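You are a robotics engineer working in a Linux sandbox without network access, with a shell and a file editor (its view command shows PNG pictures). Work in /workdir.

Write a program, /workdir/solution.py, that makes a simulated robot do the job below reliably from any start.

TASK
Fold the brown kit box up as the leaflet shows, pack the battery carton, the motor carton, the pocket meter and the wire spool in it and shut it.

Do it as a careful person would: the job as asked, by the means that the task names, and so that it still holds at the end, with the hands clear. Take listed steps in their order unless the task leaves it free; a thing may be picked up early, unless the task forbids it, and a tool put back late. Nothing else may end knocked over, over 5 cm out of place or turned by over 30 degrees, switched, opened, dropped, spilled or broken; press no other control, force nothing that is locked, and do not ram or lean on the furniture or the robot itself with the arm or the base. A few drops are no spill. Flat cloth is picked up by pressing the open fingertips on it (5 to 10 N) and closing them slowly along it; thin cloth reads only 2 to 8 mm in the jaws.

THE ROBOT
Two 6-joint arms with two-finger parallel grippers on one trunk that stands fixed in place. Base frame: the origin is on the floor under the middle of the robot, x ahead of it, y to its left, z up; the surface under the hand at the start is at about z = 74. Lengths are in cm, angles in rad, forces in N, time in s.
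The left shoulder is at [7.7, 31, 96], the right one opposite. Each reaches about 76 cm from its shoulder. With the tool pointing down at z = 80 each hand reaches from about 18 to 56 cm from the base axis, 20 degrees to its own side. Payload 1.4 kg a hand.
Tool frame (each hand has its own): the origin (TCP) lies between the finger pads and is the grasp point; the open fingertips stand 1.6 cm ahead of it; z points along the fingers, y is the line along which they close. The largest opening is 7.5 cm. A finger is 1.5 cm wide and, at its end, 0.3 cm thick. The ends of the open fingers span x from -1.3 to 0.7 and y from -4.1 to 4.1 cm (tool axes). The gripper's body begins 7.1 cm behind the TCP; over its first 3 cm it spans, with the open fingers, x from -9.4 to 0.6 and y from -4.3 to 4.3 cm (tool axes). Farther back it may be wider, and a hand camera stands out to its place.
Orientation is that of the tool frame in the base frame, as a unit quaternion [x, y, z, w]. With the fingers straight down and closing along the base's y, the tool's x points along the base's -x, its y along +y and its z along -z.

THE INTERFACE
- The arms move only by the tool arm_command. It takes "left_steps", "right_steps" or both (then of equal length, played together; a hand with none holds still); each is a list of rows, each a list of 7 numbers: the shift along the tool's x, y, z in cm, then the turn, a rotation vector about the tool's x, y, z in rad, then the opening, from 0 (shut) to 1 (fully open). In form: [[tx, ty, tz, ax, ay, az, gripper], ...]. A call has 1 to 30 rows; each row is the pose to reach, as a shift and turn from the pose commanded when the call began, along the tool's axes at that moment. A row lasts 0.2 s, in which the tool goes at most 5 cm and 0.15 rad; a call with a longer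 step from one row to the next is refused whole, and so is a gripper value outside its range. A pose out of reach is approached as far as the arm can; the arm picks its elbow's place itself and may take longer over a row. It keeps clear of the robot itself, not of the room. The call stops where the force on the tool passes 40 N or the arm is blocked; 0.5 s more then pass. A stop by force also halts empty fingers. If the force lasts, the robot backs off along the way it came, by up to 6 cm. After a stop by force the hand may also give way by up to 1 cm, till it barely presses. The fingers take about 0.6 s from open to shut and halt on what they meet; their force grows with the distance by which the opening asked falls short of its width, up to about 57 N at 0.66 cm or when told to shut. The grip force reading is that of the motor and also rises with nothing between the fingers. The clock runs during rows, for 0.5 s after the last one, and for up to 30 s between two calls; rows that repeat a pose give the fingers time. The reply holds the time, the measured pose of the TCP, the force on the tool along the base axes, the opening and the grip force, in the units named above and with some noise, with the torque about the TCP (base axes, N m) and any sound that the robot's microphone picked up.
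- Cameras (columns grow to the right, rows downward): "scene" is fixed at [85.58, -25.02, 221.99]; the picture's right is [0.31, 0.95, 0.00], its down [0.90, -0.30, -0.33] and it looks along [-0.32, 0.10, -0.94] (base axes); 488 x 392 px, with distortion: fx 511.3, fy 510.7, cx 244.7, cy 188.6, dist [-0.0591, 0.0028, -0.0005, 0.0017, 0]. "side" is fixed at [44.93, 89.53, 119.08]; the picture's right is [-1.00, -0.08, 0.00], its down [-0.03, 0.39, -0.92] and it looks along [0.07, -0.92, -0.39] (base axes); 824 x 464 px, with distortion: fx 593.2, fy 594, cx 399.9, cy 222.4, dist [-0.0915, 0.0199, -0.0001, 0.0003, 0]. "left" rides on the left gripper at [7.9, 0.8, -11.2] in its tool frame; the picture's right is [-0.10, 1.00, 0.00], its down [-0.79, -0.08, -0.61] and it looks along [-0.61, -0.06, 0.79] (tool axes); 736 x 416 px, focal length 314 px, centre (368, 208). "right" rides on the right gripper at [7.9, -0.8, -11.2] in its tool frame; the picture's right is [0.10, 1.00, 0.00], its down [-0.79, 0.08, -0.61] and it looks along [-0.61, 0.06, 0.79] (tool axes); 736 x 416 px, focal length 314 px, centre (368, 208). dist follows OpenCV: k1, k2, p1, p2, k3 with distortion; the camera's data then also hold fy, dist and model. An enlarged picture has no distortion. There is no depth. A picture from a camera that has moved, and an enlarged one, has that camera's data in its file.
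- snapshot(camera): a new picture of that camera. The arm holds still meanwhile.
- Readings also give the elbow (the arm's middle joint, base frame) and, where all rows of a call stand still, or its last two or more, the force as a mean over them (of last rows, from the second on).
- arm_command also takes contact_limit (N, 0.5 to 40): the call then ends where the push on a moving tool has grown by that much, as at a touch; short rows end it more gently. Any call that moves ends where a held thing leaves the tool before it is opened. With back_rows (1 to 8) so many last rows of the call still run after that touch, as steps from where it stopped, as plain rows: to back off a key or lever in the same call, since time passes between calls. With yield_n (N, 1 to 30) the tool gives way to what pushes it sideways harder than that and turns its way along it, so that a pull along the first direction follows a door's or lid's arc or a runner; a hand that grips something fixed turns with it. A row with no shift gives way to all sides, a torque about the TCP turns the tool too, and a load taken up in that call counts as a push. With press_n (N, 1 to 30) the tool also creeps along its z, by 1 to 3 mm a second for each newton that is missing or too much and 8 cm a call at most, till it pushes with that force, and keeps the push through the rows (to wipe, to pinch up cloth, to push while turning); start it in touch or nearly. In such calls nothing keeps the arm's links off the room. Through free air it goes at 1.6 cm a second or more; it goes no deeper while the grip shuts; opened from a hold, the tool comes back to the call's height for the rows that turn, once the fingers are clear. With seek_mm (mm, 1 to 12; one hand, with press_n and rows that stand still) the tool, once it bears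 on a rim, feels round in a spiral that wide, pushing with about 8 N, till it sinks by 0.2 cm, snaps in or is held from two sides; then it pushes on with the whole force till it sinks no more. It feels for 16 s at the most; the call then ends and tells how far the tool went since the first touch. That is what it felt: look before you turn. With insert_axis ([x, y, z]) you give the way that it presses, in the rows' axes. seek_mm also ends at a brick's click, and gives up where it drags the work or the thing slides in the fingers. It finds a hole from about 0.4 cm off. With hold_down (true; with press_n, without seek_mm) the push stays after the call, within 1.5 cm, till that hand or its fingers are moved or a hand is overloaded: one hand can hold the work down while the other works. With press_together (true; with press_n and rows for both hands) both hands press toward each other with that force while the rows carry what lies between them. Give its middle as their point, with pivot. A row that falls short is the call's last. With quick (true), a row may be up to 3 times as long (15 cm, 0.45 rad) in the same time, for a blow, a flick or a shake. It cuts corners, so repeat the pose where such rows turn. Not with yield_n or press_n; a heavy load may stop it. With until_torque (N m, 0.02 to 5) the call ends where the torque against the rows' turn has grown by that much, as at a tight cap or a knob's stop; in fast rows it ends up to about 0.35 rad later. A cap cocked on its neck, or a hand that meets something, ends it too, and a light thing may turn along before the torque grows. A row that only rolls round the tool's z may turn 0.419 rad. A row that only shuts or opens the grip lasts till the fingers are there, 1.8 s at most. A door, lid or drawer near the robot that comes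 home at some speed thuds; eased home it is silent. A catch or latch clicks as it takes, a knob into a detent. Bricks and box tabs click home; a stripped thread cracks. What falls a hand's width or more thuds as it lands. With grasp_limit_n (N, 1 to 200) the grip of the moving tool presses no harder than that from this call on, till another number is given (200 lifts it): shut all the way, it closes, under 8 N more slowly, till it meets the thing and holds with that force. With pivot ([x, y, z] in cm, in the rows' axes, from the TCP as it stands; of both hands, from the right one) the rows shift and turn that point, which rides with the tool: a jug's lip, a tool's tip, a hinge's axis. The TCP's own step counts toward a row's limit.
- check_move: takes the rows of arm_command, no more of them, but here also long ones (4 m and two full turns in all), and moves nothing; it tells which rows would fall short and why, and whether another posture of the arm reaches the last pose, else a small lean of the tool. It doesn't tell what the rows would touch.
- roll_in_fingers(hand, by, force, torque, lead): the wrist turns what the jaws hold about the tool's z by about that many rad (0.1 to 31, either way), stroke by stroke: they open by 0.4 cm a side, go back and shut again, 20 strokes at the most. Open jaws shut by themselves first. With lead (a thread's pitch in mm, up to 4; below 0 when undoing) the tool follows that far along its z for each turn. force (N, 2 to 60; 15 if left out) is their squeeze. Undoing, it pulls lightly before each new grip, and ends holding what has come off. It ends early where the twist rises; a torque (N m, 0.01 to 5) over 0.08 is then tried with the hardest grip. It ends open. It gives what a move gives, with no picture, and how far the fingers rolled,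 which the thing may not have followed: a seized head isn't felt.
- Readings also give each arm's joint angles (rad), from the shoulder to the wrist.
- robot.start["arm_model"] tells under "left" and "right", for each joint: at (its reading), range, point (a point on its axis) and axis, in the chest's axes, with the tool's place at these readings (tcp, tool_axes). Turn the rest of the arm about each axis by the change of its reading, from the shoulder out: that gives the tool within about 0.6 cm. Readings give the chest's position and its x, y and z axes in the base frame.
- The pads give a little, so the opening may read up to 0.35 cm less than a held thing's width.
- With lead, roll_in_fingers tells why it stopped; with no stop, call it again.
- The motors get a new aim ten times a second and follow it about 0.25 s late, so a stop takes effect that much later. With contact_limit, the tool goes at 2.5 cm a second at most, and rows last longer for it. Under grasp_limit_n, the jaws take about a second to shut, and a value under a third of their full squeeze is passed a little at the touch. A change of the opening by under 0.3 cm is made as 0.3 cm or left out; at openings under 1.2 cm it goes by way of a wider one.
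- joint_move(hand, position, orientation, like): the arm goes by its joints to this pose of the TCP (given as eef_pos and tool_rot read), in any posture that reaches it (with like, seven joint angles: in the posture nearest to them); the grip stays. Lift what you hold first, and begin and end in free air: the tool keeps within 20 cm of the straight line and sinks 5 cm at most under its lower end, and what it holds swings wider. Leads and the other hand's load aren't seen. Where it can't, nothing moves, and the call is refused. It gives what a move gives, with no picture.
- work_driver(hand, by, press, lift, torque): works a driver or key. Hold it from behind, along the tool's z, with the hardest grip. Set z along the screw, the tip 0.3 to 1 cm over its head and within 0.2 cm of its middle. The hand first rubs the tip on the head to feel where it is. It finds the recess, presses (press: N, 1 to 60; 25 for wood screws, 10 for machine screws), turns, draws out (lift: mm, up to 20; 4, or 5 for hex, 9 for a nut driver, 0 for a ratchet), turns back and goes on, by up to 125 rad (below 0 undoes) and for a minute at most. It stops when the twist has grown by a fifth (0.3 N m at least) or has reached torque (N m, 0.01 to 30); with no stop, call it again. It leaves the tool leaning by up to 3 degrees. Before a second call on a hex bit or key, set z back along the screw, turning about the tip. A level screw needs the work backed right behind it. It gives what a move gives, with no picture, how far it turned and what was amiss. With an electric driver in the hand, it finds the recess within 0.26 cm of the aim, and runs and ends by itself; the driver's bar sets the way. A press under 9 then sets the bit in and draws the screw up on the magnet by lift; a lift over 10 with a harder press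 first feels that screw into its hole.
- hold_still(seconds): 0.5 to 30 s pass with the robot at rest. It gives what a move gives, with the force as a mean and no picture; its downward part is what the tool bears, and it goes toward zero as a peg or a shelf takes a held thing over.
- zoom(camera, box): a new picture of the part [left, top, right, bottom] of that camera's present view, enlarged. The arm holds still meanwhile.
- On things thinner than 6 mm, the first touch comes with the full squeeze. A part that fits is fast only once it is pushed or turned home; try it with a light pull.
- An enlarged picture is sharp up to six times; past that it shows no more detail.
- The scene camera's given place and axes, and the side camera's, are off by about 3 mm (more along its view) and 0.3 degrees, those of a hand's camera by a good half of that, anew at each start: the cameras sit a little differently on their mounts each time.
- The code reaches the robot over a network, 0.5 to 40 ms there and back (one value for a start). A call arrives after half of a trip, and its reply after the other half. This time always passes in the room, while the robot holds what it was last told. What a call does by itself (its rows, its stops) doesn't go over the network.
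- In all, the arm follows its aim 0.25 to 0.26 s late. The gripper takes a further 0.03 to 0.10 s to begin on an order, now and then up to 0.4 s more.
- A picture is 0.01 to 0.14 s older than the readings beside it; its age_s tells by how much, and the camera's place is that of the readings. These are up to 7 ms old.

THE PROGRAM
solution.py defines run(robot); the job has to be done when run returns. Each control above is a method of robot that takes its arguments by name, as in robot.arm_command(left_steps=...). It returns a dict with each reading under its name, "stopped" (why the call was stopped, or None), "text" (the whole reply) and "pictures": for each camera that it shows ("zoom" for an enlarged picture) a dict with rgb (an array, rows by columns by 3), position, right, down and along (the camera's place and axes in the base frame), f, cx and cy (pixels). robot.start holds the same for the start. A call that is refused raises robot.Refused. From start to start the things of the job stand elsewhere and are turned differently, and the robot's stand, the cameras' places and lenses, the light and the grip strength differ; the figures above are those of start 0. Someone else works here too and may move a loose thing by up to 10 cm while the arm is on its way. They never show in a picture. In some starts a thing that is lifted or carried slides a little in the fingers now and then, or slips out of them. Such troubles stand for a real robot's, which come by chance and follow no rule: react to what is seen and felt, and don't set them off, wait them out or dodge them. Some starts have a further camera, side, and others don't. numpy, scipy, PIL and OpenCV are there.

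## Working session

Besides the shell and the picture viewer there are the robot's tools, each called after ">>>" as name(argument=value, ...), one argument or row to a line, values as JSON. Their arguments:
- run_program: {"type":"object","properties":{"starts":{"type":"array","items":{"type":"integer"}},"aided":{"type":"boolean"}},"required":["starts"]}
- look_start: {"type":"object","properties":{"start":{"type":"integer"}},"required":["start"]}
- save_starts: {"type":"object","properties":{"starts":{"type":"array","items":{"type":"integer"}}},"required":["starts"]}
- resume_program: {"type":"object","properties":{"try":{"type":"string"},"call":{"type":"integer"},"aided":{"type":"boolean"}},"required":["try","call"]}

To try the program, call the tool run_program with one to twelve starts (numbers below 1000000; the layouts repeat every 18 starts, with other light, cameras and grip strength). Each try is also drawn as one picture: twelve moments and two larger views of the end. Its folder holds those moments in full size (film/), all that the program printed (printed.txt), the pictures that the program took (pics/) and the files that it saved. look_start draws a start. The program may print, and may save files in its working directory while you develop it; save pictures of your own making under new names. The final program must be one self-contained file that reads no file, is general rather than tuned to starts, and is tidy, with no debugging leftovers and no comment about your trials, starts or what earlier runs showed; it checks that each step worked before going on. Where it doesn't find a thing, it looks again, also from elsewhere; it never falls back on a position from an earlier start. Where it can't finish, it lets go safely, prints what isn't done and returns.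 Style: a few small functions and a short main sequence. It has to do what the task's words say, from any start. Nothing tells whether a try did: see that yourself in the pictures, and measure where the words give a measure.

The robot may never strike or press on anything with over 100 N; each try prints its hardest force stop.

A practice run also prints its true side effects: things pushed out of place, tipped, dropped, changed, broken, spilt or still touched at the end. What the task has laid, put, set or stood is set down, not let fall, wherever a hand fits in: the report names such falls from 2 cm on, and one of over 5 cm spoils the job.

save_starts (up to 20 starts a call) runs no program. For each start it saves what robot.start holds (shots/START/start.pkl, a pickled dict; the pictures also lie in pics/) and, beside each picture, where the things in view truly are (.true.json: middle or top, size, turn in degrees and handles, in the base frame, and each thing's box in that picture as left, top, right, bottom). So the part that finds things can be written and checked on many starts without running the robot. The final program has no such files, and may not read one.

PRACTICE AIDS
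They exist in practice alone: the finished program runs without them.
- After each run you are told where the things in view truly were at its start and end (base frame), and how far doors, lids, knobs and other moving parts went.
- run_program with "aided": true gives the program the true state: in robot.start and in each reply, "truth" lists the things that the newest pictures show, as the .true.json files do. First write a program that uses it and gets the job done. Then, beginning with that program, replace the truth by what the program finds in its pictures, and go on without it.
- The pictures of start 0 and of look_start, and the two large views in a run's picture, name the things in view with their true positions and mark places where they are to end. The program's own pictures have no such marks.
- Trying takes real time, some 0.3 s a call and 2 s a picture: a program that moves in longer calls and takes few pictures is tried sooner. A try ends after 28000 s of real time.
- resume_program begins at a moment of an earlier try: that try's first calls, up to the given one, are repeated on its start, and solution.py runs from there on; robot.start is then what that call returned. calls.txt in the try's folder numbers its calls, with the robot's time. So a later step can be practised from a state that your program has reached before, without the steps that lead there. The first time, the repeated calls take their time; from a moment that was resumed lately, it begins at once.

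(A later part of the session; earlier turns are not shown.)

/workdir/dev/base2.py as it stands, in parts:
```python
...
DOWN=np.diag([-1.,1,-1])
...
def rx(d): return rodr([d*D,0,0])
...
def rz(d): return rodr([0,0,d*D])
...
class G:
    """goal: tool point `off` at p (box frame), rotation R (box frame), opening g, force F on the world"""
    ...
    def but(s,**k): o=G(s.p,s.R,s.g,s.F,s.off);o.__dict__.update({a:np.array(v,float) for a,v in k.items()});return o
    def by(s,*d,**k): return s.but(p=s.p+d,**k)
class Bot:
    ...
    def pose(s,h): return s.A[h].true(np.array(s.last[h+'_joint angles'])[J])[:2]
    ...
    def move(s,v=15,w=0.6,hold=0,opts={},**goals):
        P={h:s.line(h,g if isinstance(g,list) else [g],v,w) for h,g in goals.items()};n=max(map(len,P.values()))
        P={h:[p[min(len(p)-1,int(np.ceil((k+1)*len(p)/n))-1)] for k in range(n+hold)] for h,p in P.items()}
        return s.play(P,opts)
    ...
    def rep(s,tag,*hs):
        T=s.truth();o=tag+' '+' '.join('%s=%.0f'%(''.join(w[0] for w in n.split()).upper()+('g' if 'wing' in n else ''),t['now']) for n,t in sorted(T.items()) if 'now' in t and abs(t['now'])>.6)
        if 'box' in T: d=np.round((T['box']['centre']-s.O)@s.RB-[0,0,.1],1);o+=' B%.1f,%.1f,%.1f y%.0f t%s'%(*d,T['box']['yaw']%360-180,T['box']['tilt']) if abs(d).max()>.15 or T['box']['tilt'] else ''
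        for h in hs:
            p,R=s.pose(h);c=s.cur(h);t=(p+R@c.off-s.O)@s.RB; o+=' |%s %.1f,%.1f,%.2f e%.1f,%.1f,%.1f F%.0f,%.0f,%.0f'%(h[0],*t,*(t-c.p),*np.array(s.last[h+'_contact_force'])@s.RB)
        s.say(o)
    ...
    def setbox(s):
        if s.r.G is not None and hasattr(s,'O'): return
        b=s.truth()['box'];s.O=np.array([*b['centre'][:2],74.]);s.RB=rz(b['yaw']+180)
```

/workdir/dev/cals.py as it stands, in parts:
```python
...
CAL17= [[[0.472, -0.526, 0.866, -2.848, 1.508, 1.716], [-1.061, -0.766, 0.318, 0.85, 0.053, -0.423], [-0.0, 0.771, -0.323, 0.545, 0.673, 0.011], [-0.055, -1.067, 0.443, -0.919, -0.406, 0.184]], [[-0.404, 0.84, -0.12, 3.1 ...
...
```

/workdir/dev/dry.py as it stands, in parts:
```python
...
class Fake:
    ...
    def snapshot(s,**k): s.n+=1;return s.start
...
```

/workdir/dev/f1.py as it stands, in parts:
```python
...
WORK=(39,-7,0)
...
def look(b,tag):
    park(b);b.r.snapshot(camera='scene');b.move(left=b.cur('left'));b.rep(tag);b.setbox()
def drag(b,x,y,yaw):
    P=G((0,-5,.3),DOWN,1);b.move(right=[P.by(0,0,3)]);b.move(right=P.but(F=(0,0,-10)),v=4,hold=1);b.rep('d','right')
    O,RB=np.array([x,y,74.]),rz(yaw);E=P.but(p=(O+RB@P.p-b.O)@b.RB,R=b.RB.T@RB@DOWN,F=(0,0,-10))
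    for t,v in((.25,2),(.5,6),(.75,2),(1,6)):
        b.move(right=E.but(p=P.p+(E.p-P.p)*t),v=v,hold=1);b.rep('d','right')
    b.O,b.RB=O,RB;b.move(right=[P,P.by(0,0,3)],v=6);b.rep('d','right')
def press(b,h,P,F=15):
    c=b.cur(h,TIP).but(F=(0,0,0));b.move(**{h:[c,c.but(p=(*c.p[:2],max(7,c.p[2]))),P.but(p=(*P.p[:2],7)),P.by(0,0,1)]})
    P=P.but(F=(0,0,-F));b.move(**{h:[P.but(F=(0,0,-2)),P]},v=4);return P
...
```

```bash
cd /workdir; cat dev/rec.py mk L dev/f1.py dev/f2.py dev/cals.py
```

```text
class Rec:
    """dev only: records replies; replays the first N of an earlier try when resuming"""
    def __init__(s,robot,resume):
        s.r=robot;s.Refused=robot.Refused;s.rec=[robot.start];s.old=[];s.G=robot.G if type(robot).__name__=='Fake' else None
        if resume and s.G is None: s.old=pickle.load(open(resume[0],'rb'))[:resume[1]+1];s.rec=s.old[:1]
        s.start=s.rec[0]
    def __getattr__(s,n):
        def f(**k):
            r=s.old[len(s.rec)] if len(s.rec)<len(s.old) else getattr(s.r,n)(**k)
            s.rec.append(r);return r
        return f
    def live(s): return len(s.rec)>=len(s.old)
def run(robot):
    R=Rec(robot,RESUME)
    try: main(R)
    except RuntimeError as e:
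        if R.G is not None: raise
        print('ERR',e)
    finally:
        if R.G is None: pickle.dump(R.rec,open('rec.pkl','wb'))
#!/bin/bash
# mk NAME START [TRY CALL]
cd /workdir; R=None; [ -n "$3" ] && R="('$(ls -d /workdir/runs/$3*)/rec.pkl',$4)"
(cat dev/base2.py dev/cals.py dev/rec.py; echo "RESUME=$R"; cat dev/$1.py) > solution.py; python3 dev/dry.py ${2:-17} 2>&1 | tail -8
#!/bin/bash
# show log of the newest try and make a sheet of its pictures
d=$(ls -d /workdir/runs/* | sort | tail -1); [ -n "$1" ] && d=$(ls -d /workdir/runs/$1*|tail -1); echo $d; cat $d/log.txt 2>/dev/null; tail -5 $d/printed.txt
python3 - <<PY
import sys;sys.path.insert(0,'/workdir/dev')
from viz import *
f=[x for x in sorted(glob.glob('$d/pics/*.png')) if '/000_' not in x]
if f: sheet(f[-${2:-9}:],'/workdir/tmp/a.png',3,.62,.7)
PY
VL=rx(-33)@rz(-90)@DOWN; VR=rx(33)@rz(90)@DOWN
WORK=(39,-7,0)
def park(b):
    at=lambda p:G((np.array(p)-b.O)@b.RB,b.RB.T@DOWN,0)
    up={h:b.cur(h,TIP).but(F=(0,0,0)) for h in b.A}
    b.move(**{h:[u,u.but(p=(*u.p[:2],max(u.p[2],9))),at((32,28 if h=='left' else -48,90))] for h,u in up.items()},v=20,w=.7)
def look(b,tag):
    park(b);b.r.snapshot(camera='scene');b.move(left=b.cur('left'));b.rep(tag);b.setbox()
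def drag(b,x,y,yaw):
    P=G((0,-5,.3),DOWN,1);b.move(right=[P.by(0,0,3)]);b.move(right=P.but(F=(0,0,-10)),v=4,hold=1);b.rep('d','right')
    O,RB=np.array([x,y,74.]),rz(yaw);E=P.but(p=(O+RB@P.p-b.O)@b.RB,R=b.RB.T@RB@DOWN,F=(0,0,-10))
    for t,v in((.25,2),(.5,6),(.75,2),(1,6)):
        b.move(right=E.but(p=P.p+(E.p-P.p)*t),v=v,hold=1);b.rep('d','right')
    b.O,b.RB=O,RB;b.move(right=[P,P.by(0,0,3)],v=6);b.rep('d','right')
def press(b,h,P,F=15):
    c=b.cur(h,TIP).but(F=(0,0,0));b.move(**{h:[c,c.but(p=(*c.p[:2],max(7,c.p[2]))),P.but(p=(*P.p[:2],7)),P.by(0,0,1)]})
    P=P.but(F=(0,0,-F));b.move(**{h:[P.but(F=(0,0,-2)),P]},v=4);return P
def fold(b,h,H,hinge,n,L,R,side,N,end,tag,lift=30):
    """hinge point, n inward unit vector, L lever; R upright tool whose finger `side` is the outer one"""
    o='left' if h=='right' else 'right';n=np.array([*n,0.]);Z=np.array([0,0,1.]);hinge=np.array([*hinge,.1])
    P=G(hinge-n*L,rodr(np.cross(n,Z)*5*D)@R,1,off=(.1,3.75*side,1.8))
    c=b.cur(h,P.off);b.move(**{h:[c.but(p=(*c.p[:2],max(7,c.p[2]))),P.by(*(-.7*n+7*Z)),P.by(*(-.7*n+Z))]})
    aim=(H.p-P.p)*[1,1,0];aim=aim/(aim@n)-n
    b.move(**{h:[P.by(*(-.7*n),F=-Z),P.but(F=3*n-Z)]},v=3,hold=1)
    b.move(**{h:P.but(F=N*(n+aim)-Z),o:H.but(F=H.F-.6*N*(n+aim))},hold=1);b.rep(tag+' push',h)
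    out=lambda t:-n*np.cos(t*D)+Z*np.sin(t*D)
    for ts in((2,4,6,9,12),range(15,lift+1,3)):
        b.play({h:[P.but(p=hinge+L*out(t),F=N*(aim-out(t))+min(10/L,t*.3)*out(t+90)) for t in ts]});b.rep('lift',h)
    t0=lift-12
    b.move(**{h:[P.but(p=hinge+L*out(lift)-n*1.2),P.but(p=hinge+L*out(t0)-n*.8-Z*min(1.2,L*np.sin(t0*D)-.2))],o:H},v=5);b.rep('rel')
    arc=lambda t:P.but(p=hinge+L*out(t)-Z*min(1.2,L*np.sin(t*D)-.2)+n*.5*max(0,1-t/80) if t<=90 else hinge+(L-1.2)*out(t)-.14*out(t+90))
    for e in end:
        b.move(**{h:[arc(t) for t in[*range(t0,e,8),e]]},v=6,hold=2);b.rep('t%d'%e,h)
        b.move(**{h:arc(e).by(*(-n*2))},v=6);b.rep('rel');t0=e-20
    b.move(**{h:arc(e).by(*(-n*2+4*Z))})
def main(robot):
    b=Bot(robot,CAL17); b.setbox()
    drag(b,*WORK);look(b,'dragged')
    H=press(b,'left',G((6,-1,.3),rx(-43)@rz(-15)@DOWN),12)
    fold(b,'right',H,(-8.65,-5),(1,0),4.8,rz(90)@DOWN,1,7.5,(70,90,105),'near')
    b.move(right=G((-6,-25,9),rz(90)@DOWN,1))
    H=press(b,'left',G((-3,-1,.3),rx(-27)@ry(-25)@rz(-100)@DOWN),12)
    fold(b,'right',H,(8.65,-5),(-1,0),4.8,rz(90)@DOWN,-1,7.5,(105,),'far')
    look(b,'sides')
VL=rx(-33)@rz(-90)@DOWN; VR=rx(33)@rz(90)@DOWN
WORK=(39,-7,0)
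def park(b):
    at=lambda p:G((np.array(p)-b.O)@b.RB,b.RB.T@DOWN,0)
    up={h:b.cur(h,TIP).but(F=(0,0,0)) for h in b.A}
    b.move(**{h:[u,u.but(p=(*u.p[:2],max(u.p[2],9))),at((32,28 if h=='left' else -48,90))] for h,u in up.items()},v=20,w=.7)
def look(b,tag):
    park(b);b.r.snapshot(camera='scene');b.move(left=b.cur('left'));b.rep(tag);b.setbox()
def drag(b,x,y,yaw):
    P=G((0,-5,.3),DOWN,1);b.move(right=[P.by(0,0,3)]);b.move(right=P.but(F=(0,0,-10)),v=4,hold=1);b.rep('d','right')
    O,RB=np.array([x,y,74.]),rz(yaw);E=P.but(p=(O+RB@P.p-b.O)@b.RB,R=b.RB.T@RB@DOWN,F=(0,0,-10))
    for t,v in((.25,2),(.5,6),(.75,2),(1,6)):
        b.move(right=E.but(p=P.p+(E.p-P.p)*t),v=v,hold=1);b.rep('d','right')
    b.O,b.RB=O,RB;b.move(right=[P,P.by(0,0,3)],v=6);b.rep('d','right')
def press(b,h,P,F=15):
    c=b.cur(h,TIP).but(F=(0,0,0));b.move(**{h:[c,c.but(p=(*c.p[:2],max(7,c.p[2]))),P.but(p=(*P.p[:2],7)),P.by(0,0,1)]})
    P=P.but(F=(0,0,-F));b.move(**{h:[P.but(F=(0,0,-2)),P]},v=4);return P
def fold(b,h,H,hinge,n,L,R,side,N,end,tag,lift=30):
    """hinge point, n inward unit vector, L lever; R upright tool whose finger `side` is the outer one"""
    o='left' if h=='right' else 'right';n=np.array([*n,0.]);Z=np.array([0,0,1.]);hinge=np.array([*hinge,.1])
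    P=G(hinge-n*L,rodr(np.cross(n,Z)*5*D)@R,1,off=(.1,3.75*side,1.8))
    c=b.cur(h,P.off);b.move(**{h:[c.but(p=(*c.p[:2],max(7,c.p[2]))),P.by(*(-.7*n+7*Z)),P.by(*(-.7*n+Z))]})
    aim=(H.p-P.p)*[1,1,0];aim=aim/(aim@n)-n
    b.move(**{h:[P.by(*(-.7*n),F=-Z),P.but(F=3*n-Z)]},v=3,hold=1)
    b.move(**{h:P.but(F=N*(n+aim)-Z),o:H.but(F=H.F-.6*N*(n+aim))},hold=1);b.rep(tag+' push',h)
    out=lambda t:-n*np.cos(t*D)+Z*np.sin(t*D)
    for ts in((2,4,6,9,12),range(15,lift+1,3)):
        b.play({h:[P.but(p=hinge+L*out(t),F=N*(aim-out(t))+min(10/L,t*.3)*out(t+90)) for t in ts]});b.rep('lift',h)
    t0=lift-12
    b.move(**{h:[P.but(p=hinge+L*out(lift)-n*1.2),P.but(p=hinge+L*out(t0)-n*.8-Z*min(1.2,L*np.sin(t0*D)-.2))],o:H},v=5);b.rep('rel')
    arc=lambda t:P.but(p=hinge+L*out(t)-Z*min(1.2,L*np.sin(t*D)-.2)+n*.5*max(0,1-t/80) if t<=90 else hinge+(L-1.2)*out(t)-.14*out(t+90))
    for e in end:
        b.move(**{h:[arc(t) for t in[*range(t0,e,8),e]]},v=6,hold=2);b.rep('t%d'%e,h)
        b.move(**{h:arc(e).by(*(-n*2))},v=6);b.rep('rel');t0=e-20
    b.move(**{h:arc(e).by(*(-n*2+4*Z))})
def main(robot):
    b=Bot(robot,CAL17); b.setbox()
    drag(b,*WORK);look(b,'dragged')
    H=press(b,'left',G((6,-1,.3),rx(-43)@rz(-15)@DOWN),12)
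    H=press(b,'left',H.but(p=(6,-8,.3),F=(0,0,0)),10);b.setbox()
    N=4;r=3
    P=G((-13.24,-8.8-r,.05),ry(-5)@rz(90)@DOWN,1,off=(.1,3.75,1.8))
    b.move(right=[P.by(-.7,0,7),P.by(-.7,0,1)]);b.move(right=[P.by(-.7,0,0,F=(0,0,-1)),P.but(F=(3,0,-1))],v=3,hold=1)
    b.move(right=P.but(F=(N,.15*N,-1)),left=H.but(F=(-.4*N,0,-10)),hold=1);b.rep('push','right')
    def at(f,t):
        Q=ry(t);w=np.array([0,np.sin(f*D),np.cos(f*D)])
        return P.but(p=Q@[-4.59,-8.8-r*np.cos(f*D),r*np.sin(f*D)]+[-8.65,0,.05],F=Q@([N,.15*N,0]+w*min(1,f/8)))
    for f,t in[(f,0) for f in(3,6,10,15,20,30,40,50)]+[(50,t) for t in(5,10,15,20,25,30,35)]:
        b.move(right=at(f,t),hold=1,v=3);b.rep('f%d t%d'%(f,t),'right')
        p=b.pose('right');p=(p[0]+p[1]@P.off-b.O)@b.RB
        if f<30 and p[0]>-11.5 and b.r.G is None: break
    robot.snapshot(camera='right')
    b.move(right=at(50,35).by(-2.5,0,0,F=(0,0,0)),left=H);b.rep('rel')
CAL14= [[[-0.19, 0.422, 0.752, 0.074, -0.127, 0.772], [0.081, -0.444, -0.046, -0.586, 0.832, -0.624], [-0.0, 0.438, -0.153, 0.665, 0.606, -0.006], [-0.054, -1.422, -0.175, 0.783, 0.124, 0.051]], [[0.307, -0.325, 0.421, -0.09, 0.821, -0.974], [-0.766, -0.468, 0.074, 0.181, 0.496, 0.631], [0.0, 0.489, 0.248, 0.485, 0.33, 0.009], [0.087, -0.942, -0.192, 0.675, 0.032, -0.473]]]
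CAL17= [[[0.472, -0.526, 0.866, -2.848, 1.508, 1.716], [-1.061, -0.766, 0.318, 0.85, 0.053, -0.423], [-0.0, 0.771, -0.323, 0.545, 0.673, 0.011], [-0.055, -1.067, 0.443, -0.919, -0.406, 0.184]], [[-0.404, 0.84, -0.12, 3.181, -2.541, 6.245], [0.229, -1.734, -1.132, -0.359, -0.47, -0.119], [0.0, 0.031, 1.0, 0.426, 0.602, 0.019], [0.312, -0.809, 0.409, 2.332, 1.415, -0.083]]]
CAL2= [[[-0.177, -0.439, 0.497, -2.462, -1.001, -0.147], [-0.378, 0.503, -0.19, -0.356, 0.635, 0.314], [0.0, 0.679, -0.401, 0.821, 0.51, 0.001], [-0.033, -0.878, -0.145, -1.663, 0.058, 0.105]], [[0.271, 0.156, -0.084, 1.655, 1.562, -1.222], [0.445, -0.402, 0.249, -0.466, -0.111, 1.119], [-0.0, 0.221, 1.044, 0.573, 0.626, 0.002], [0.119, -0.909, -0.278, 1.855, -0.41, -0.797]]]
```

View /workdir/start0/pics/000_scene.png

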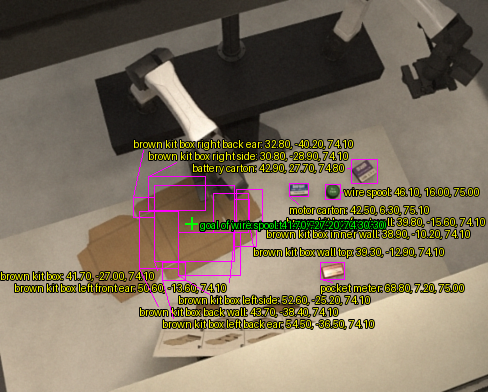

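View /workdir/start0/pics/000_side.png

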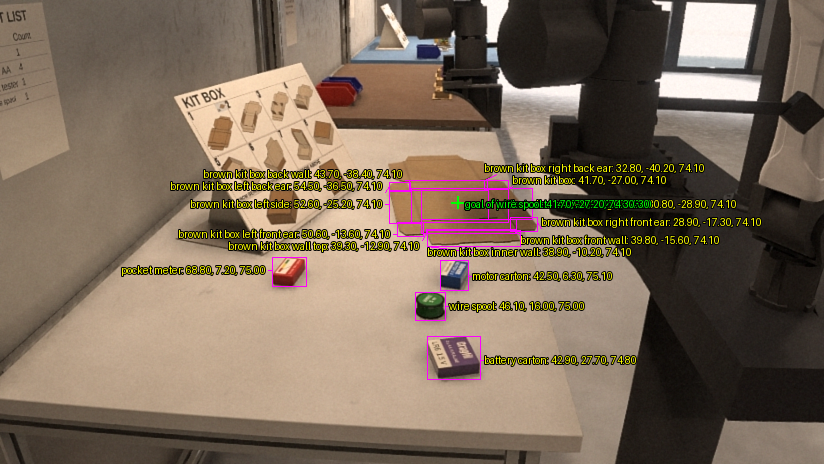

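View /workdir/start0/pics/000_right.png

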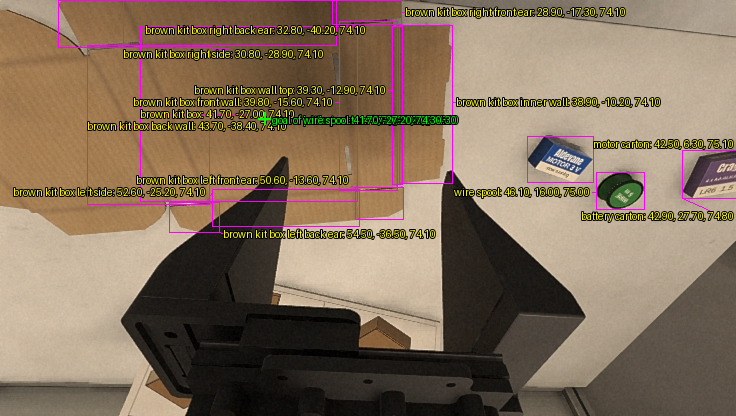

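```bash
cd /workdir; cat dev/dry.py dev/viz.py dev/e6.py; cat shots/17/pics/*scene.true.json | head -c 5000; ls shots/17 shots/17/pics
```

```text
"""Kinematic dry run of solution.py: python3 dev/dry.py START"""
import sys,pickle,json,os,numpy as np,runpy
def spheres(A,q,g):
    p,R,ax,P=A.fk(q);S=[];h=g*3.75
    for s in(-1,1):
        for x,y,z,r in((.1,.1,1.3,.4),(-.3,.3,0,.9),(-1,.5,-2,1.3),(-.5,1,-4.5,1.3),(-3,1,-4.3,1.3),(-6,1,-5.8,1.2),(-8.3,1,-6.3,1.2),(-.5,1,-6.3,1.2)): S.append((*(p+R@[x,s*(h+y),z]),r))
        for x in(-.9,-4.4,-8): S.append((*(p+R@[x,s*2.8,-8]),1.7))
    for z in(-10,-13,-16,-19): S.append((*(p+R@[-4.4,0,z]),3))
    for x,r in((1,.9),(3,.9),(5,.9),(8.6,1.9)): S.append((*(p+R@[x,(.8 if A.h=='left' else -.8)*x/8,-12]),r))
    W=p+R@[-4.4,0,-16.6];u=(P[4]-W)/np.linalg.norm(P[4]-W)
    for t in(4,7): S.append((*(W+u*t),3))
    S.append((*((P[3]+P[4])/2),3.2))
    for t in np.linspace(0,1,7): S.append((*(P[3]+(P[2]-P[3])*t),4))
    for t in np.linspace(0,.7,5): S.append((*(P[2]+(P[1]-P[2])*t),4))
    return np.array(S)
NM=['finger']*8+['body']*3+['finger']*8+['body']*3+['motor']*4+['bracket']*3+['cam']+['wrist']*3+['fore']*7+['upper']*5
WORST=[99,'']
def gaps(SL,SR):
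    d=(np.linalg.norm(SL[:,None,:3]-SR[None,:,:3],axis=2)-SL[:,None,3]-SR[None,:,3]);i,j=np.unravel_index(d.argmin(),d.shape);d=d.min()
    if d<WORST[0]: WORST[:]=d,f'L {NM[i]} {SL[i].round(0)} R {NM[j]} {SR[j].round(0)}'
    f=lambda S:(np.linalg.norm(np.maximum(np.abs(S[:-5,:3]-[6,0,85.5])-[11.5,42,3.8],0),axis=1)-S[:-5,3]).min()
    t=lambda S:(np.delete(S,[0,1,11,12],0)@[0,0,1,-1]).min()-74
    return d,f(SL),f(SR),t(SL),t(SR)
class Fake:
    class Refused(Exception): pass
    def __init__(s,st,ns):
        s.start=pickle.load(open(f'/workdir/shots/{st}/start.pkl','rb'));d={}
        for c in s.start['pictures']:
            for t in json.load(open(f'/workdir/shots/{st}/pics/000_{c}.true.json'))['things']: d[t['name']]=t
        s.start['truth']=list(d.values());s.n=0;s.G=[]
        s.A={h:ns['Arm'](s.start['arm_model'],h,np.zeros((4,6))) for h in('left','right')};s.ns=ns
    def reply(s):
        r=dict(s.start);r['text']=''
        for h,A in s.A.items(): r[h+'_joint angles']=np.insert(A.q,2,0).tolist();r[h+'_finger_gap']=A.g*7.5
        return r
    def arm_command(s,**kw):
        s.n+=1;hs=[h for h in s.A if h+'_steps' in kw];st={h:s.A[h].fk(s.A[h].q)[:2] for h in hs};G=[]
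        for i in range(len(kw[hs[0]+'_steps'])):
            for h in hs:
                A=s.A[h];r=np.array(kw[h+'_steps'][i]);p,R=st[h];p0,R0=A.fk(A.q)[:2];p,R=p+R@r[:3],R@s.ns['rodr'](r[3:6])
                if np.linalg.norm(p-p0)>5 or np.linalg.norm(s.ns['rvec'](R@R0.T))>.15: print('call',s.n,'row too long',i)
                A.q,e=A.ik(p,R,A.q);A.g=r[6]
            G.append(gaps(*[spheres(A,A.q,A.g) for A in s.A.values()]))
        G=np.min(G,0)
        s.G.append([s.n,*G])
        return s.reply()
    def zoom(s,**k): s.n+=1;return dict(s.start,pictures={'zoom':s.start['pictures']['scene']})
    def snapshot(s,**k): s.n+=1;return s.start
    def hold_still(s,**k): s.n+=1;return s.reply()
if __name__=='__main__':
    ns=runpy.run_path('/workdir/solution.py');os.chdir('/workdir/tmp');F=Fake(int(sys.argv[1]),ns)
    try: ns['run'](F)
    finally:
        G=np.array(F.G);print(WORST[1])
        for i,n in enumerate('arm-arm plateL plateR tableL tableR'.split(),1): k=G[:,i].argmin();print(n,'min %.1f at call %d;'%(G[k,i],G[k,0]),'calls under:',G[G[:,i]<(1.5 if i<4 else .3),0].astype(int)[:12])
    os.system('grep "IK short" log.txt | head -5')
import json,cv2,numpy as np,glob,sys
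sys.path.insert(0,'/workdir/dev')
from base0 import project,rz
def load(f):
    c={k:(np.array(v) if isinstance(v,list) else v) for k,v in json.load(open(f[:-4]+'.json')).items()}
    c['rgb']=cv2.imread(f)[:,:,::-1].copy(); return c
def ortho(c,O,R,xr,yr,s,z=0):
    xs=np.arange(xr[0],xr[1],1/s);ys=np.arange(yr[1],yr[0],-1/s)
    X,Y=np.meshgrid(xs,ys);P=O+np.c_[X.ravel(),Y.ravel(),np.full(X.size,z)]@R.T
    uv=project(c,P).astype(np.float32).reshape(*X.shape,2)
    im=cv2.remap(c['rgb'],uv[...,0],uv[...,1],cv2.INTER_CUBIC)
    H,W=c['rgb'].shape[:2]
    return im,(uv[...,0]>1)&(uv[...,0]<W-2)&(uv[...,1]>1)&(uv[...,1]<H-2)
def sheet(files,out,cols=3,scale=1.0,gain=None):
    ims=[cv2.imread(f) for f in files]
    h=max(i.shape[0] for i in ims);w=max(i.shape[1] for i in ims)
    o=[]
    for f,i in zip(files,ims):
        if gain: i=(255*(i/255.)**gain).astype(np.uint8)
        c=np.zeros((h,w,3),np.uint8);c[:i.shape[0],:i.shape[1]]=i
        c=cv2.resize(c,None,fx=scale,fy=scale,interpolation=cv2.INTER_AREA if scale<1 else cv2.INTER_CUBIC)
        cv2.putText(c,f.split('/')[-1][:-4],(3,14),0,.5,(0,255,255),1);o.append(c)
    while len(o)%cols:o.append(o[0]*0)
    cv2.imwrite(out,np.vstack([np.hstack(o[k:k+cols]) for k in range(0,len(o),cols)]))
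TIP=(.1,0,1.8)
def run(robot):
    b=Bot(robot,CAL17); b.setbox()
    RL=rz(-90)@DOWN
    b.move(left=(np.array([38,14,83.]),DOWN,1),right=(np.array([38,-14,90.]),DOWN,1))
    def look():
        c=robot.snapshot(camera='left')['pictures']['left']; b.cams=dict(left=c)
        p,R=b.pose('right');pl,Rl=b.pose('left');p0,R0=b.A['left'].fk(np.array(b.last['left_joint angles'])[J])[:2]
        P=p0+R0@Rl.T@(p+R@[0,0,1]-pl); b.say(np.linalg.norm(P-c['position']),(P-c['position'])@R/np.linalg.norm(P-c['position']))
        b.zoom('left',P,3.2)
    b.move(left=(np.array([38,8,80.]),rx(-25)@RL,1))
    b.move(right=(np.array([38,-5,89.]),rx(10)@rz(0)@DOWN,.15),hold=2);look()
    b.move(right=(np.array([38,-5,89.]),rx(30)@rz(90)@DOWN,.15),hold=2);look()
    b.move(right=(np.array([38,-5,89.]),rx(30)@rz(45)@DOWN,.15),hold=2);look()
    c=robot.snapshot(camera='right')['pictures']['right']
    robot.zoom(camera='right',box=[310,130,430,198])
{"time_s": 0.0, "things": [{"name": "brown kit box", "centre": [40.8, 5.0, 74.1], "size": [17.3, 18.3, 0.3], "yaw": -178.0, "tilt": 0, "foot_top_z": [74.0, 74.3], "box": [169, 187, 266, 265]}, {"name": "battery carton", "centre": [63.6, 24.4, 74.8], "size": [5.9, 5.2, 1.6], "yaw": -121.0, "tilt": 0, "foot_top_z": [74.0, 75.6], "box": [159, 107, 190, 138]}, {"name": "brown kit box inside", "top": [40.9, 4.9, 74.3], "size": [14.6, 14.6], "yaw": -178.0}, {"name": "motor carton", "centre": [29.4, 28.1, 75.1], "size": [5.5, 3.2, 2.2], "yaw": -89.0, "tilt": 0, "foot_top_z": [74.0, 76.2], "box": [93, 236, 122, 258]}, {"name": "pocket meter", "centre": [60.7, 7.6, 75.0], "size": [6.2, 3.4, 2.0], "yaw": 176.0, "tilt": 0, "foot_top_z": [74.0, 76.0], "box": [224, 138, 246, 167]}, {"name": "wire spool", "centre": [37.8, 31.6, 75.0], "size": [4.2, 4.2, 2.1],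 "yaw": 59.0, "tilt": 0, "foot_top_z": [74.0, 76.1], "box": [106, 200, 115, 219]}, {"name": "brown kit box right back ear", "centre": [30.1, -6.8, 74.1], "handles": [[30.6, -8.8, 74.1]], "moves": "turns", "axis": [-1.0, -0.03, 0.0], "pivot": [30.0, -4.1, 74.1], "now": 0.0, "shut_open": [90.0, 0.0]}, {"name": "brown kit box right side", "centre": [29.8, 4.7, 74.1], "moves": "turns", "axis": [-0.03, 1.0, 0.0], "pivot": [32.2, 4.8, 74.1], "now": 0.0, "shut_open": [90.0, 0.0], "box": [163, 257, 216, 293]}, {"name": "brown kit box right front ear", "centre": [29.5, 16.5, 74.1], "handles": [[29.8, 18.8, 74.1]], "moves": "turns", "axis": [1.0, 0.03, 0.0], "pivot": [29.5, 13.5, 74.1], "now": -0.0, "shut_open": [90.0, 0.0], "box": [141, 251, 170, 276]}, {"name": "brown kit box inner wall", "centre": [40.4, 22.0, 74.1], "handles": [[40.3, 23.6, 74.1]], "moves": "turns", "axis": [1.0, 0.03, 0.0], "pivot": [40.4, 19.7, 74.1], "now": 0.0, "shut_open": [90.0, 0.0], "box": [130, 178, 171, 248]}, {"name": "brown kit box wall top", "centre": [40.5, 19.3, 74.1], "moves": "turns", "axis": [1.0, 0.03, 0.0], "pivot": [40.5, 19.0, 74.1], "now": -0.0, "shut_open": [90.0, 0.0], "box": [148, 183, 173, 249]}, {"name": "brown kit box front wall", "centre": [40.5, 16.6, 74.1], "moves": "turns", "axis": [1.0, 0.03, 0.0], "pivot": [40.6, 14.2, 74.1], "now": -0.0, "shut_open": [90.0, 0.0], "box": [149, 182, 193, 256]}, {"name": "brown kit box back wall", "centre": [41.2, -6.5, 74.1], "moves": "turns", "axis": [-1.0, -0.03, 0.0], "pivot": [41.1, -4.1, 74.1], "now": -0.0, "shut_open": [90.0, 0.0], "box": [255, 209, 286, 262]}, {"name": "brown kit box right lid wing", "centre": [31.4, -18.2, 74.1], "handles": [[30.1, -19.3, 74.1]], "moves": "turns", "axis": [-0.03, 1.0, 0.0], "pivot": [33.3, -17.8, 74.1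], "now": 0.0, "shut_open": [90.0, 0.0], "box": [275, 286, 337, 320]}, {"name": "brown kit box lid", "centre": [41.5, -17.6, 74.1], "moves": "turns", "axis": [-1.0, -0.03, 0.0], "pivot": [41.2, -8.9, 74.1], "now": 0.0, "shut_open": [90.0, 0.0], "box": [273, 215, 357, 305]}, {"name": "brown kit box left front ear", "centre": [51.6, 17.1, 74.1], "handles": [[50.5, 19.3, 74.1]], "moves": "turns", "axis": [1.0, 0.03, 0.0], "pivot": [51.7, 14.1, 74.1], "now": -0.0, "shut_open": [90.0, 0.0], "box": [171, 166, 199, 187]}]}shots/17:
pics
start.pkl

shots/17/pics:
000_left.json
000_left.png
000_left.true.json
000_right.json
000_right.png
000_right.true.json
000_scene.json
000_scene.png
000_scene.true.json
000_side.json
000_side.png
000_side.true.json
```

```bash
cd /workdir; for f in e9 e10 e11; do echo "== $f"; cat dev/$f.py; done; for r in 013 014 015 016 017; do echo "== $r"; cut -c1-150 runs/${r}*/log.txt | head -24; done
```

```text
== e9
def run(robot):
    b=Bot(robot,CAL17); b.setbox()
    H=G((7,0,.35),rx(-35)@rz(-20)@DOWN)
    e=-13.45;g=.8;P=G((e-1,0,.1),rx(25)@ry(-12)@rz(90)@DOWN,g,off=(.1,3.75*g,1.8))
    b.move(left=H.by(0,0,5),right=P.by(0,0,7))
    b.move(left=[H,H.but(F=(0,0,-20))],v=5,hold=1);b.rep('hold','left');b.setbox()
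    def go(P,tag,v=2,**k):
        b.move(right=P,v=v,hold=1,**k); b.rep(tag,'right')
    b.move(right=P.by(0,0,1.5));b.move(right=P.but(F=(0,0,-2)),v=3);robot.snapshot(camera='scene');robot.snapshot(camera='right')
    go(P.by(1.1,0,0,F=(1,0,-2)),'touch')
    go(P.by(1.1,0,0,F=(6,0,-3)),'push',left=H.but(F=(-3,0,-20)))
    for z in(-1,1,2,3,4,5): go(P.by(1.1,0,.1*z,F=(6,0,z*.8)),'z%.1f'%z)
    robot.snapshot(camera='right')
    go(P.by(2.5,0,1.8),'dn',left=H.but(F=(0,0,-20)))
    for x in(4.5,5.5):
        go(P.by(x,0,1.8),'x%.1f'%x);go(P.by(1,0,.8),'back',5)
    robot.snapshot(camera='right')
    if b.truth()["right side"]["now"]<5 and not hasattr(robot,"G"): return
    P=G((0,0,0),P.R);go(P.by(-14,0,3),'shut',8)
    for x,z in((-8,3),(-7,2.8),(-6,2),(-5,1)):
        go([P.by(-9,0,3),P.by(x,0,z)],'x%.1f'%x,4);go([P.by(-9,0,3),P.by(-13.5,0,3)],'back',5)
    robot.snapshot(camera='right')
    b.last=robot.hold_still(seconds=10);b.rep('10s')
== e10
def run(robot):
    b=Bot(robot,CAL17); b.setbox()
    H=G((0,-25,.35),rx(-38)@rz(-20)@DOWN)
    e=-35.25;g=.7
    b.move(right=G((0,e-10,10),rx(30)@DOWN,g))
    b.move(left=H.by(0,0,5))
    b.move(left=[H,H.but(F=(0,0,-13))],v=5,hold=1);b.rep('hold','left');b.setbox();robot.snapshot(camera='scene')
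    for a,F,g in((15,6,.7),(30,6,.7),(45,6,.7),(30,6,0),(45,6,0),(55,6,0),(55,3,.7),(55,6,.7),(55,10,.7),(30,10,.7)):
        P=G((0,e,.15+.3*np.sin(a*D)),rx(a)@DOWN,g,off=(.1,-3.75*g,1.8))
        b.move(right=[P.by(0,-1,2.5),P.by(0,-.5,.5)]);b.move(right=[P.by(0,-.5,0,F=(0,0,-1)),P.by(0,0,0,F=(0,2,-1))],v=2,hold=1)
        b.move(right=P.but(F=(0,F,-1)),left=H.but(F=(0,-F*.7,-13)),hold=2);b.rep('a%d F%d g%.1f'%(a,F,g),'right')
        for z in(1,2,3,4,6):
            b.move(right=P.by(0,0,.05*z,F=(0,F,.6*z)),hold=1)
            t=b.pose('right');t=(t[0]+t[1]@P.off-b.O)@b.RB;T=b.truth()
            print(end='');b.log.write(' (%.2f %.2f %.1f)'%(t[1]-e,t[2],b.ang('lid flap')))
            if t[1]>e+1.3 or b.ang('lid flap')>8: break
        b.say('')
        b.move(right=[P.by(0,-1,1),P.by(0,-1,3.5)],left=H.but(F=(0,0,-13)))
        if b.ang('lid flap')>1:
            b.rep('rest');Q=G((0,e+1,0),P.R,g,off=P.off);b.move(right=[Q.by(0,0,4),Q.by(0,0,.5,F=(0,0,-6)),Q.by(0,0,3)],v=6);b.rep('flat')
== e11
def run(robot):
    b=Bot(robot,CAL17); b.setbox()
    H=G((0,-20,.35),rx(-38)@rz(-20)@DOWN)
    e=-35.25;g=.7
    b.move(right=G((0,e-10,10),rx(30)@DOWN,g))
    b.move(left=H.by(0,0,5))
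    b.move(left=[H,H.but(F=(0,0,-13))],v=5,hold=1);b.setbox();robot.snapshot(camera='scene')
    def tr(P,F,tag,back=True):
        b.move(right=[P.by(0,-1,2.5),P.by(0,-.5,.5)]);b.move(right=[P.by(0,-.5,0,F=(0,0,-1)),P.by(0,0,0,F=(0,2,-1))],v=2,hold=1)
        b.move(right=P.but(F=(0,F,-1)),left=H.but(F=(0,-F*.7,-13)),hold=2);b.rep(tag,'right')
        for z in(.5,1,1.5,2,3,4):
            b.move(right=P.by(0,0,.1*z,F=(0,F,.5*z)),hold=1)
            t=b.pose('right');t=(t[0]+t[1]@P.off-b.O)@b.RB
            b.log.write(' (%.2f %.2f %.1f %.1f)'%(t[1]-e,t[2],b.ang('lid flap'),b.ang('lid')))
            if t[1]>e+1. or b.ang('lid flap')>6: break
        b.say('')
        if back: b.move(right=[P.by(0,-1,1),P.by(0,-1,3.5)],left=H.but(F=(0,0,-13)))
    for a,F in((6,2.5),(6,5),(15,2.5)):
        tr(G((0,e,.15+.3*np.sin(a*D)),rx(a)@DOWN,1,off=(.1,-3.75,1.8)),F,'a%d F%.1f'%(a,F))
    for a in(0,-15):
        tr(G((3,e,.15),rx(a)@rz(-90)@DOWN,0.2,off=(.6,0,1.8)),4,'straight%d'%a) if a==0 else 0
    a=55;P=G((0,e,.15+.3*np.sin(a*D)),rx(a)@DOWN,g,off=(.1,-3.75*g,1.8))
    b.move(right=P.by(0,-1,6,R=rx(30)@DOWN));b.move(left=H.by(0,0,2));H=H.by(0,-5,0);b.move(left=[H.by(0,0,2),H,H.but(F=(0,0,-13))],v=5)
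    tr(P,6,'a56',False)
    for t in(15,25,35):
        b.move(right=P.by(0,4*(1-np.cos(t*D)),4*np.sin(t*D),F=(0,4,1)),hold=1,v=3);b.rep('t%d'%t,'right')
    Q=P.but(p=(0,-31.3,0),R=rx(45)@DOWN)
    b.move(right=P.by(0,-1,.5),left=H.but(F=(0,0,-13)),v=4);b.rep('rel')
    Q=Q.but(g=0,off=TIP);b.move(right=Q.by(0,-5,.7))
    pol=lambda t,r=2.8:Q.by(0,-r*np.cos(t*D)-.3*np.sin(t*D),.14+r*np.sin(t*D)-.3*np.cos(t*D))
    for t in(60,90,110,130,150,170):
        b.move(right=[pol(u) for u in range(20,t+1,10)],hold=2,v=6);b.rep('t%d'%t,'right')
        b.move(right=[pol(u) for u in range(t,19,-10)]+[Q.by(0,-5,1)],v=8);b.rep('rel')
    b.last=robot.hold_still(seconds=10);b.rep('10s');robot.snapshot(camera='right')
== 013
(0, 0, 1)  |l 0.02,-0.20,1.22 e0.02,-0.19,0.23 F0,0,1
(0, 0, -1)  |l 0.11,-0.14,0.10 e0.10,-0.12,1.10 F-0,2,5
(0, 0, -2)  |l 0.08,-0.22,0.05 e0.07,-0.21,2.05 F-1,2,8
(0, 0, -4)  |l 0.04,-0.16,-0.12 e0.05,-0.14,3.88 F-6,5,15
(0, 0, -6)  |l -0.02,-0.19,-0.24 e0.00,-0.18,5.76 F-5,4,22
(1, 0, -6)  |l 0.10,-0.10,-0.23 e-0.81,-0.10,5.76 F-4,3,22
(-1, 0, -6)  |l -0.00,-0.24,-0.26 e1.00,-0.20,5.74 F2,2,23
(0, 1, -6)  |l 0.08,-0.11,-0.23 e0.11,-1.03,5.76 F-4,3,22
(0, -1, -6)  |l 0.06,-0.37,-0.23 e0.11,0.61,5.77 F-2,6,22
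(0, 0, -4)  |l 0.09,-0.23,-0.04 e0.10,-0.22,3.96 F0,-0,16
(0, 0, -2)  |l 0.03,-0.23,0.03 e0.04,-0.22,2.03 F0,-0,8
(0, 0, 2)  |l -0.18,0.09,1.71 e-0.16,0.09,-0.29 F-0,1,-1
(0, 0, 1)  |l 0.10,-0.14,1.23 e0.09,-0.14,0.23 F0,0,1
(0, 0, -1)  |l 0.15,-0.28,0.34 e0.14,-0.27,1.33 F-2,2,7
(0, 0, -2)  |l 0.21,-0.36,0.28 e0.20,-0.34,2.27 F-5,4,13
(0, 0, -4) LBE=0.2 LS=0.2 RBE=0.2 B0.7,-0.6,-0.0 y-179 t0 |l 0.80,-1.02,0.14 e0.79,-0.92,4.08 F-5,8,20
!! ['stops so far: 1, the hardest at 40 N', 'stopped in row 4 (left hand): the force on the tool passed its limit at 40 N (the readings are from after
== 014
hold  |l 4.6,6.7,0.06 e-0.4,0.2,-0.4 F3,-2,16
  |r -14.4,-4.9,1.81 e0.0,0.1,0.2 F-0,1,2
  |r -14.6,-5.1,0.10 e-0.1,-0.1,-0.1 F-0,-0,2
touch  |r -13.3,-5.0,0.08 e-0.1,0.0,-0.1 F-1,-2,0
push  B0.7,-0.4,-0.0 y6 t0 |r -11.9,-4.9,0.21 e1.2,0.1,0.1 F-4,-0,-0
z1.0  B0.8,-0.4,-0.0 y7 t0 |r -9.7,-4.2,1.35 e3.5,0.8,1.0 F-0,1,-1
z2.0  B0.8,-0.4,-0.0 y7 t0 |r -9.3,-3.8,2.11 e3.9,1.2,1.6 F-0,1,0
z3.0  B0.8,-0.4,-0.0 y7 t0 |r -9.1,-3.9,2.37 e4.1,1.1,1.6 F-1,-0,-1
z4.0  B0.8,-0.4,-0.0 y7 t0 |r -8.9,-3.8,2.85 e4.2,1.2,1.9 F-0,1,-2
z5.0  B0.8,-0.4,-0.0 y7 t0 |r -8.9,-3.8,3.12 e4.3,1.2,2.0 F-0,0,-1
z6.0  B0.8,-0.4,-0.0 y7 t0 |r -8.7,-3.7,3.56 e4.5,1.3,2.2 F0,1,-1
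dn  B0.8,-0.4,-0.0 y7 t0 |r -11.8,-5.0,2.08 e0.2,-0.0,0.1 F0,1,2
x4.5  B0.8,-0.4,-0.0 y7 t0 |r -10.0,-4.9,2.13 e-0.1,0.1,0.2 F-2,-2,1
back  B0.8,-0.4,-0.0 y7 t0 |r -13.5,-5.2,0.76 e-0.1,-0.2,-0.2 F2,1,-1
x5.5  B0.8,-0.4,-0.0 y7 t0 |r -9.0,-4.9,2.11 e-0.0,0.1,0.2 F-1,-1,-0
back  B0.8,-0.4,-0.0 y7 t0 |r -13.4,-5.2,0.77 e0.0,-0.2,-0.2 F1,2,-1
shut  B0.8,-0.4,-0.0 y7 t0 |r -13.9,-5.0,2.79 e0.1,-0.0,-0.2 F2,5,-4
x-8.0  B0.8,-0.4,-0.0 y7 t0 |r -8.0,-4.9,3.18 e-0.0,0.1,0.2 F-1,-1,0
back  B0.8,-0.4,-0.0 y7 t0 |r -13.6,-5.0,2.84 e-0.1,-0.0,-0.2 F1,1,-0
x-7.0  B0.8,-0.4,-0.0 y7 t0 |r -7.0,-5.0,2.83 e-0.0,0.0,0.0 F-1,-2,-0
back  B0.8,-0.4,-0.0 y7 t0 |r -13.5,-5.2,2.88 e0.0,-0.2,-0.1 F1,1,-1
x-6.0  B0.8,-0.4,-0.0 y7 t0 |r -6.1,-5.1,2.22 e-0.1,-0.1,0.2 F-1,-1,1
back  B0.8,-0.4,-0.0 y7 t0 |r -13.5,-5.2,2.79 e0.0,-0.2,-0.2 F2,1,-1
x-5.0  B0.8,-0.4,-0.0 y7 t0 |r -5.1,-5.0,1.09 e-0.1,0.0,0.1 F-1,-1,0
== 015
hold  |l 6.7,0.2,-0.18 e-0.3,0.2,-0.5 F-1,-1,18
touch  |r -14.4,-0.4,0.25 e-1.1,-0.4,0.2 F-4,-1,6
push  |r -12.9,-0.3,0.24 e0.4,-0.3,0.1 F-6,-1,3
z-1.0  |r -12.9,-0.1,0.28 e0.4,-0.1,0.3 F-7,-2,2
z1.0  |r -12.9,0.1,0.34 e0.5,0.1,0.1 F-6,0,-3
z2.0  |r -12.9,0.4,0.51 e0.5,0.4,0.2 F-6,-1,-2
z3.0  |r -9.1,1.6,2.60 e4.2,1.6,2.2 F1,1,-0
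z4.0  |r -8.7,1.8,2.91 e4.7,1.8,2.4 F1,1,-0
z5.0  |r -8.4,2.3,3.51 e5.0,2.3,2.9 F2,1,-1
dn  |r -11.9,0.1,2.01 e0.1,0.1,0.1 F-1,-3,2
x4.5  |r -9.9,0.1,2.02 e0.1,0.1,0.1 F-0,-1,1
back  |r -13.4,-0.2,0.66 e0.0,-0.2,-0.2 F1,1,-0
x5.5  |r -8.9,0.0,2.02 e0.1,0.0,0.1 F-2,-0,1
back  |r -13.5,-0.1,0.69 e-0.0,-0.1,-0.2 F2,1,-2
shut  |r -13.8,0.1,2.82 e0.2,0.1,-0.2 F1,1,-1
x-8.0  |r -8.0,0.0,3.16 e-0.0,0.0,0.2 F1,1,1
back  |r -13.3,-0.2,2.77 e0.2,-0.2,-0.2 F1,1,-1
x-7.0  |r -7.0,0.0,2.98 e-0.0,0.0,0.2 F-0,-2,-0
back  |r -13.6,-0.1,2.82 e-0.1,-0.1,-0.2 F1,-1,0
x-6.0  |r -6.0,0.1,2.03 e0.0,0.1,0.0 F-0,-1,-0
back  |r -13.5,-0.2,2.78 e0.0,-0.2,-0.2 F1,1,-1
x-5.0  |r -5.0,-0.0,1.21 e-0.0,-0.0,0.2 F-2,-0,-0
back  |r -13.5,-0.2,2.80 e0.0,-0.2,-0.2 F0,0,-1
10s 
== 016
!! ['stops so far: 1', 'stopped in row 12 (left hand): the arm was blocked (hand on something outside); the commanded pose is now the measured one'] s
== 017
hold  |l -0.3,-24.7,-0.02 e-0.3,0.3,-0.4 F-1,2,12
a15 F6 g0.7  |r -0.0,-34.9,0.21 e-0.0,0.4,-0.0 F2,-7,0
 (0.40 0.28 0.1) (2.67 0.69 0.0)
a30 F6 g0.7  |r -0.0,-34.8,0.20 e-0.0,0.4,-0.1 F2,-7,-1
 (2.51 1.06 0.0)
a45 F6 g0.7  |r -0.1,-33.4,0.91 e-0.1,1.8,0.5 F0,1,0
 (2.62 1.42 0.0)
a30 F6 g0.0  |r -0.5,-33.0,0.91 e-0.5,2.2,0.6 F4,-2,-1
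 (2.68 1.27 0.0)
a45 F6 g0.0  |r -0.4,-33.3,1.00 e-0.4,1.9,0.6 F0,-1,0
 (2.37 1.46 0.1)
a55 F6 g0.0  |r -0.0,-34.9,0.35 e-0.0,0.3,-0.1 F1,-5,-0
 (0.39 0.59 2.9) (0.43 0.67 4.7) (0.43 0.83 6.2) (0.47 0.88 8.1)
a55 F3 g0.7  |r 0.0,-34.9,0.38 e0.0,0.3,-0.0 F1,-2,0
 (0.35 0.52 2.2) (1.24 1.40 1.2) (1.29 1.60 1.2) (1.38 1.77 1.2)
rest LF=1
flat LF=1
a55 F6 g0.7 LF=1 |r -0.0,-34.8,0.45 e-0.0,0.4,0.1 F-2,-3,1
 (0.46 0.55 2.7) (0.47 0.67 3.0) (0.44 0.84 5.8) (0.53 0.93 7.4) (2.53 2.84 0.0)
a55 F10 g0.7  |r -0.0,-34.6,0.52 e-0.0,0.6,0.1 F-2,-6,1
 (0.62 0.66 1.6) (0.66 0.95 5.4) (0.64 0.96 5.8) (0.66 1.15 8.3)
a30 F10 g0.7  |r -0.1,-34.7,0.28 e-0.1,0.6,-0.0 F1,-10,0
 (4.22 1.48 0.0)
```

```bash
cd /workdir; python3 - <<'E'
s=open('dev/f1.py').read()
open('dev/pre.py','w').write(s[:s.index('def fold')]+'''
Z=np.array([0,0,1.])
def start(robot):
    b=Bot(robot,CAL17); b.setbox()
    drag(b,*WORK);look(b,'dragged')
    H=press(b,'left',G((6,-1,.3),rx(-43)@rz(-15)@DOWN),12)
    return b,H
def tip(b,h):
    p,R=b.pose(h);return (p+R@b.A[h].off-b.O)@b.RB
''')
E
sed -i 's#cat dev/\$1.py)#cat dev/pre.py dev/$1.py)#' mk
cat > dev/g1.py <<'E'
def main(robot):
    b,H=start(robot)
    H=press(b,'left',H.but(p=(-10.5,2,.3),F=(0,0,0)),10);b.setbox()
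    N=5;L=5.55;hinge=np.array([-10.8,-8.8,.14])
    R=rz(8)@rx(58)@DOWN
    P=G(hinge+(0,-L,.2),R,0)
    b.move(right=[G((-5,-30,12),rx(20)@DOWN),P.by(0,-1,5),P.by(0,-1,1)]);b.move(right=[P.by(0,-.7,0,F=(0,0,-1)),P.but(F=(0,2,-1))],v=3,hold=1)
    b.move(right=P.but(F=(0,N,-1)),left=H.but(F=(0,-.6*N,-10)),hold=1);b.rep('push','right')
    out=lambda t:np.array([0,-np.cos(t*D),np.sin(t*D)])
    for t in(3,6,10,15,20,30,40,50):
        b.move(right=P.but(p=hinge+L*out(t)+.2*Z,F=-N*out(t)+min(1,t/8)*out(t+90)),hold=1,v=3);b.rep('t%d'%t,'right')
        if t<30 and tip(b,'right')[1]>-12.5 and b.r.G is None: break
    robot.snapshot(camera='right')
    b.move(right=P.but(p=hinge+(L+1.5)*out(t)),left=H);b.rep('rel')
    b.move(right=P.but(p=hinge+(L+1.5)*out(5)));b.rep('rel')
    for e in (70,90,110):
        b.move(right=[P.but(p=hinge+4*out(t)-.4*out(t+90)) for t in range(15,e+1,5)],v=6,hold=1);b.rep('e%d'%e,'right')
        b.move(right=P.but(p=hinge+4*out(40)-.4*out(130)),v=6,hold=1);b.rep('rel')
E
./mk g1 17 020 12
```

```text
L finger [29. -1. 77.  1.] R finger [ 28. -15.  79.   0.]
arm-arm min 12.4 at call 33; calls under: []
plateL min 0.4 at call 27; calls under: [13 14 15 16 17 18 19 20 21 22 23 24]
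plateR min 2.1 at call 19; calls under: []
tableL min -4.1 at call 12; calls under: [12 13 14 15 16 17 18 19 20 21 22 23]
tableR min -0.4 at call 2; calls under: [2 3 4 5]
```

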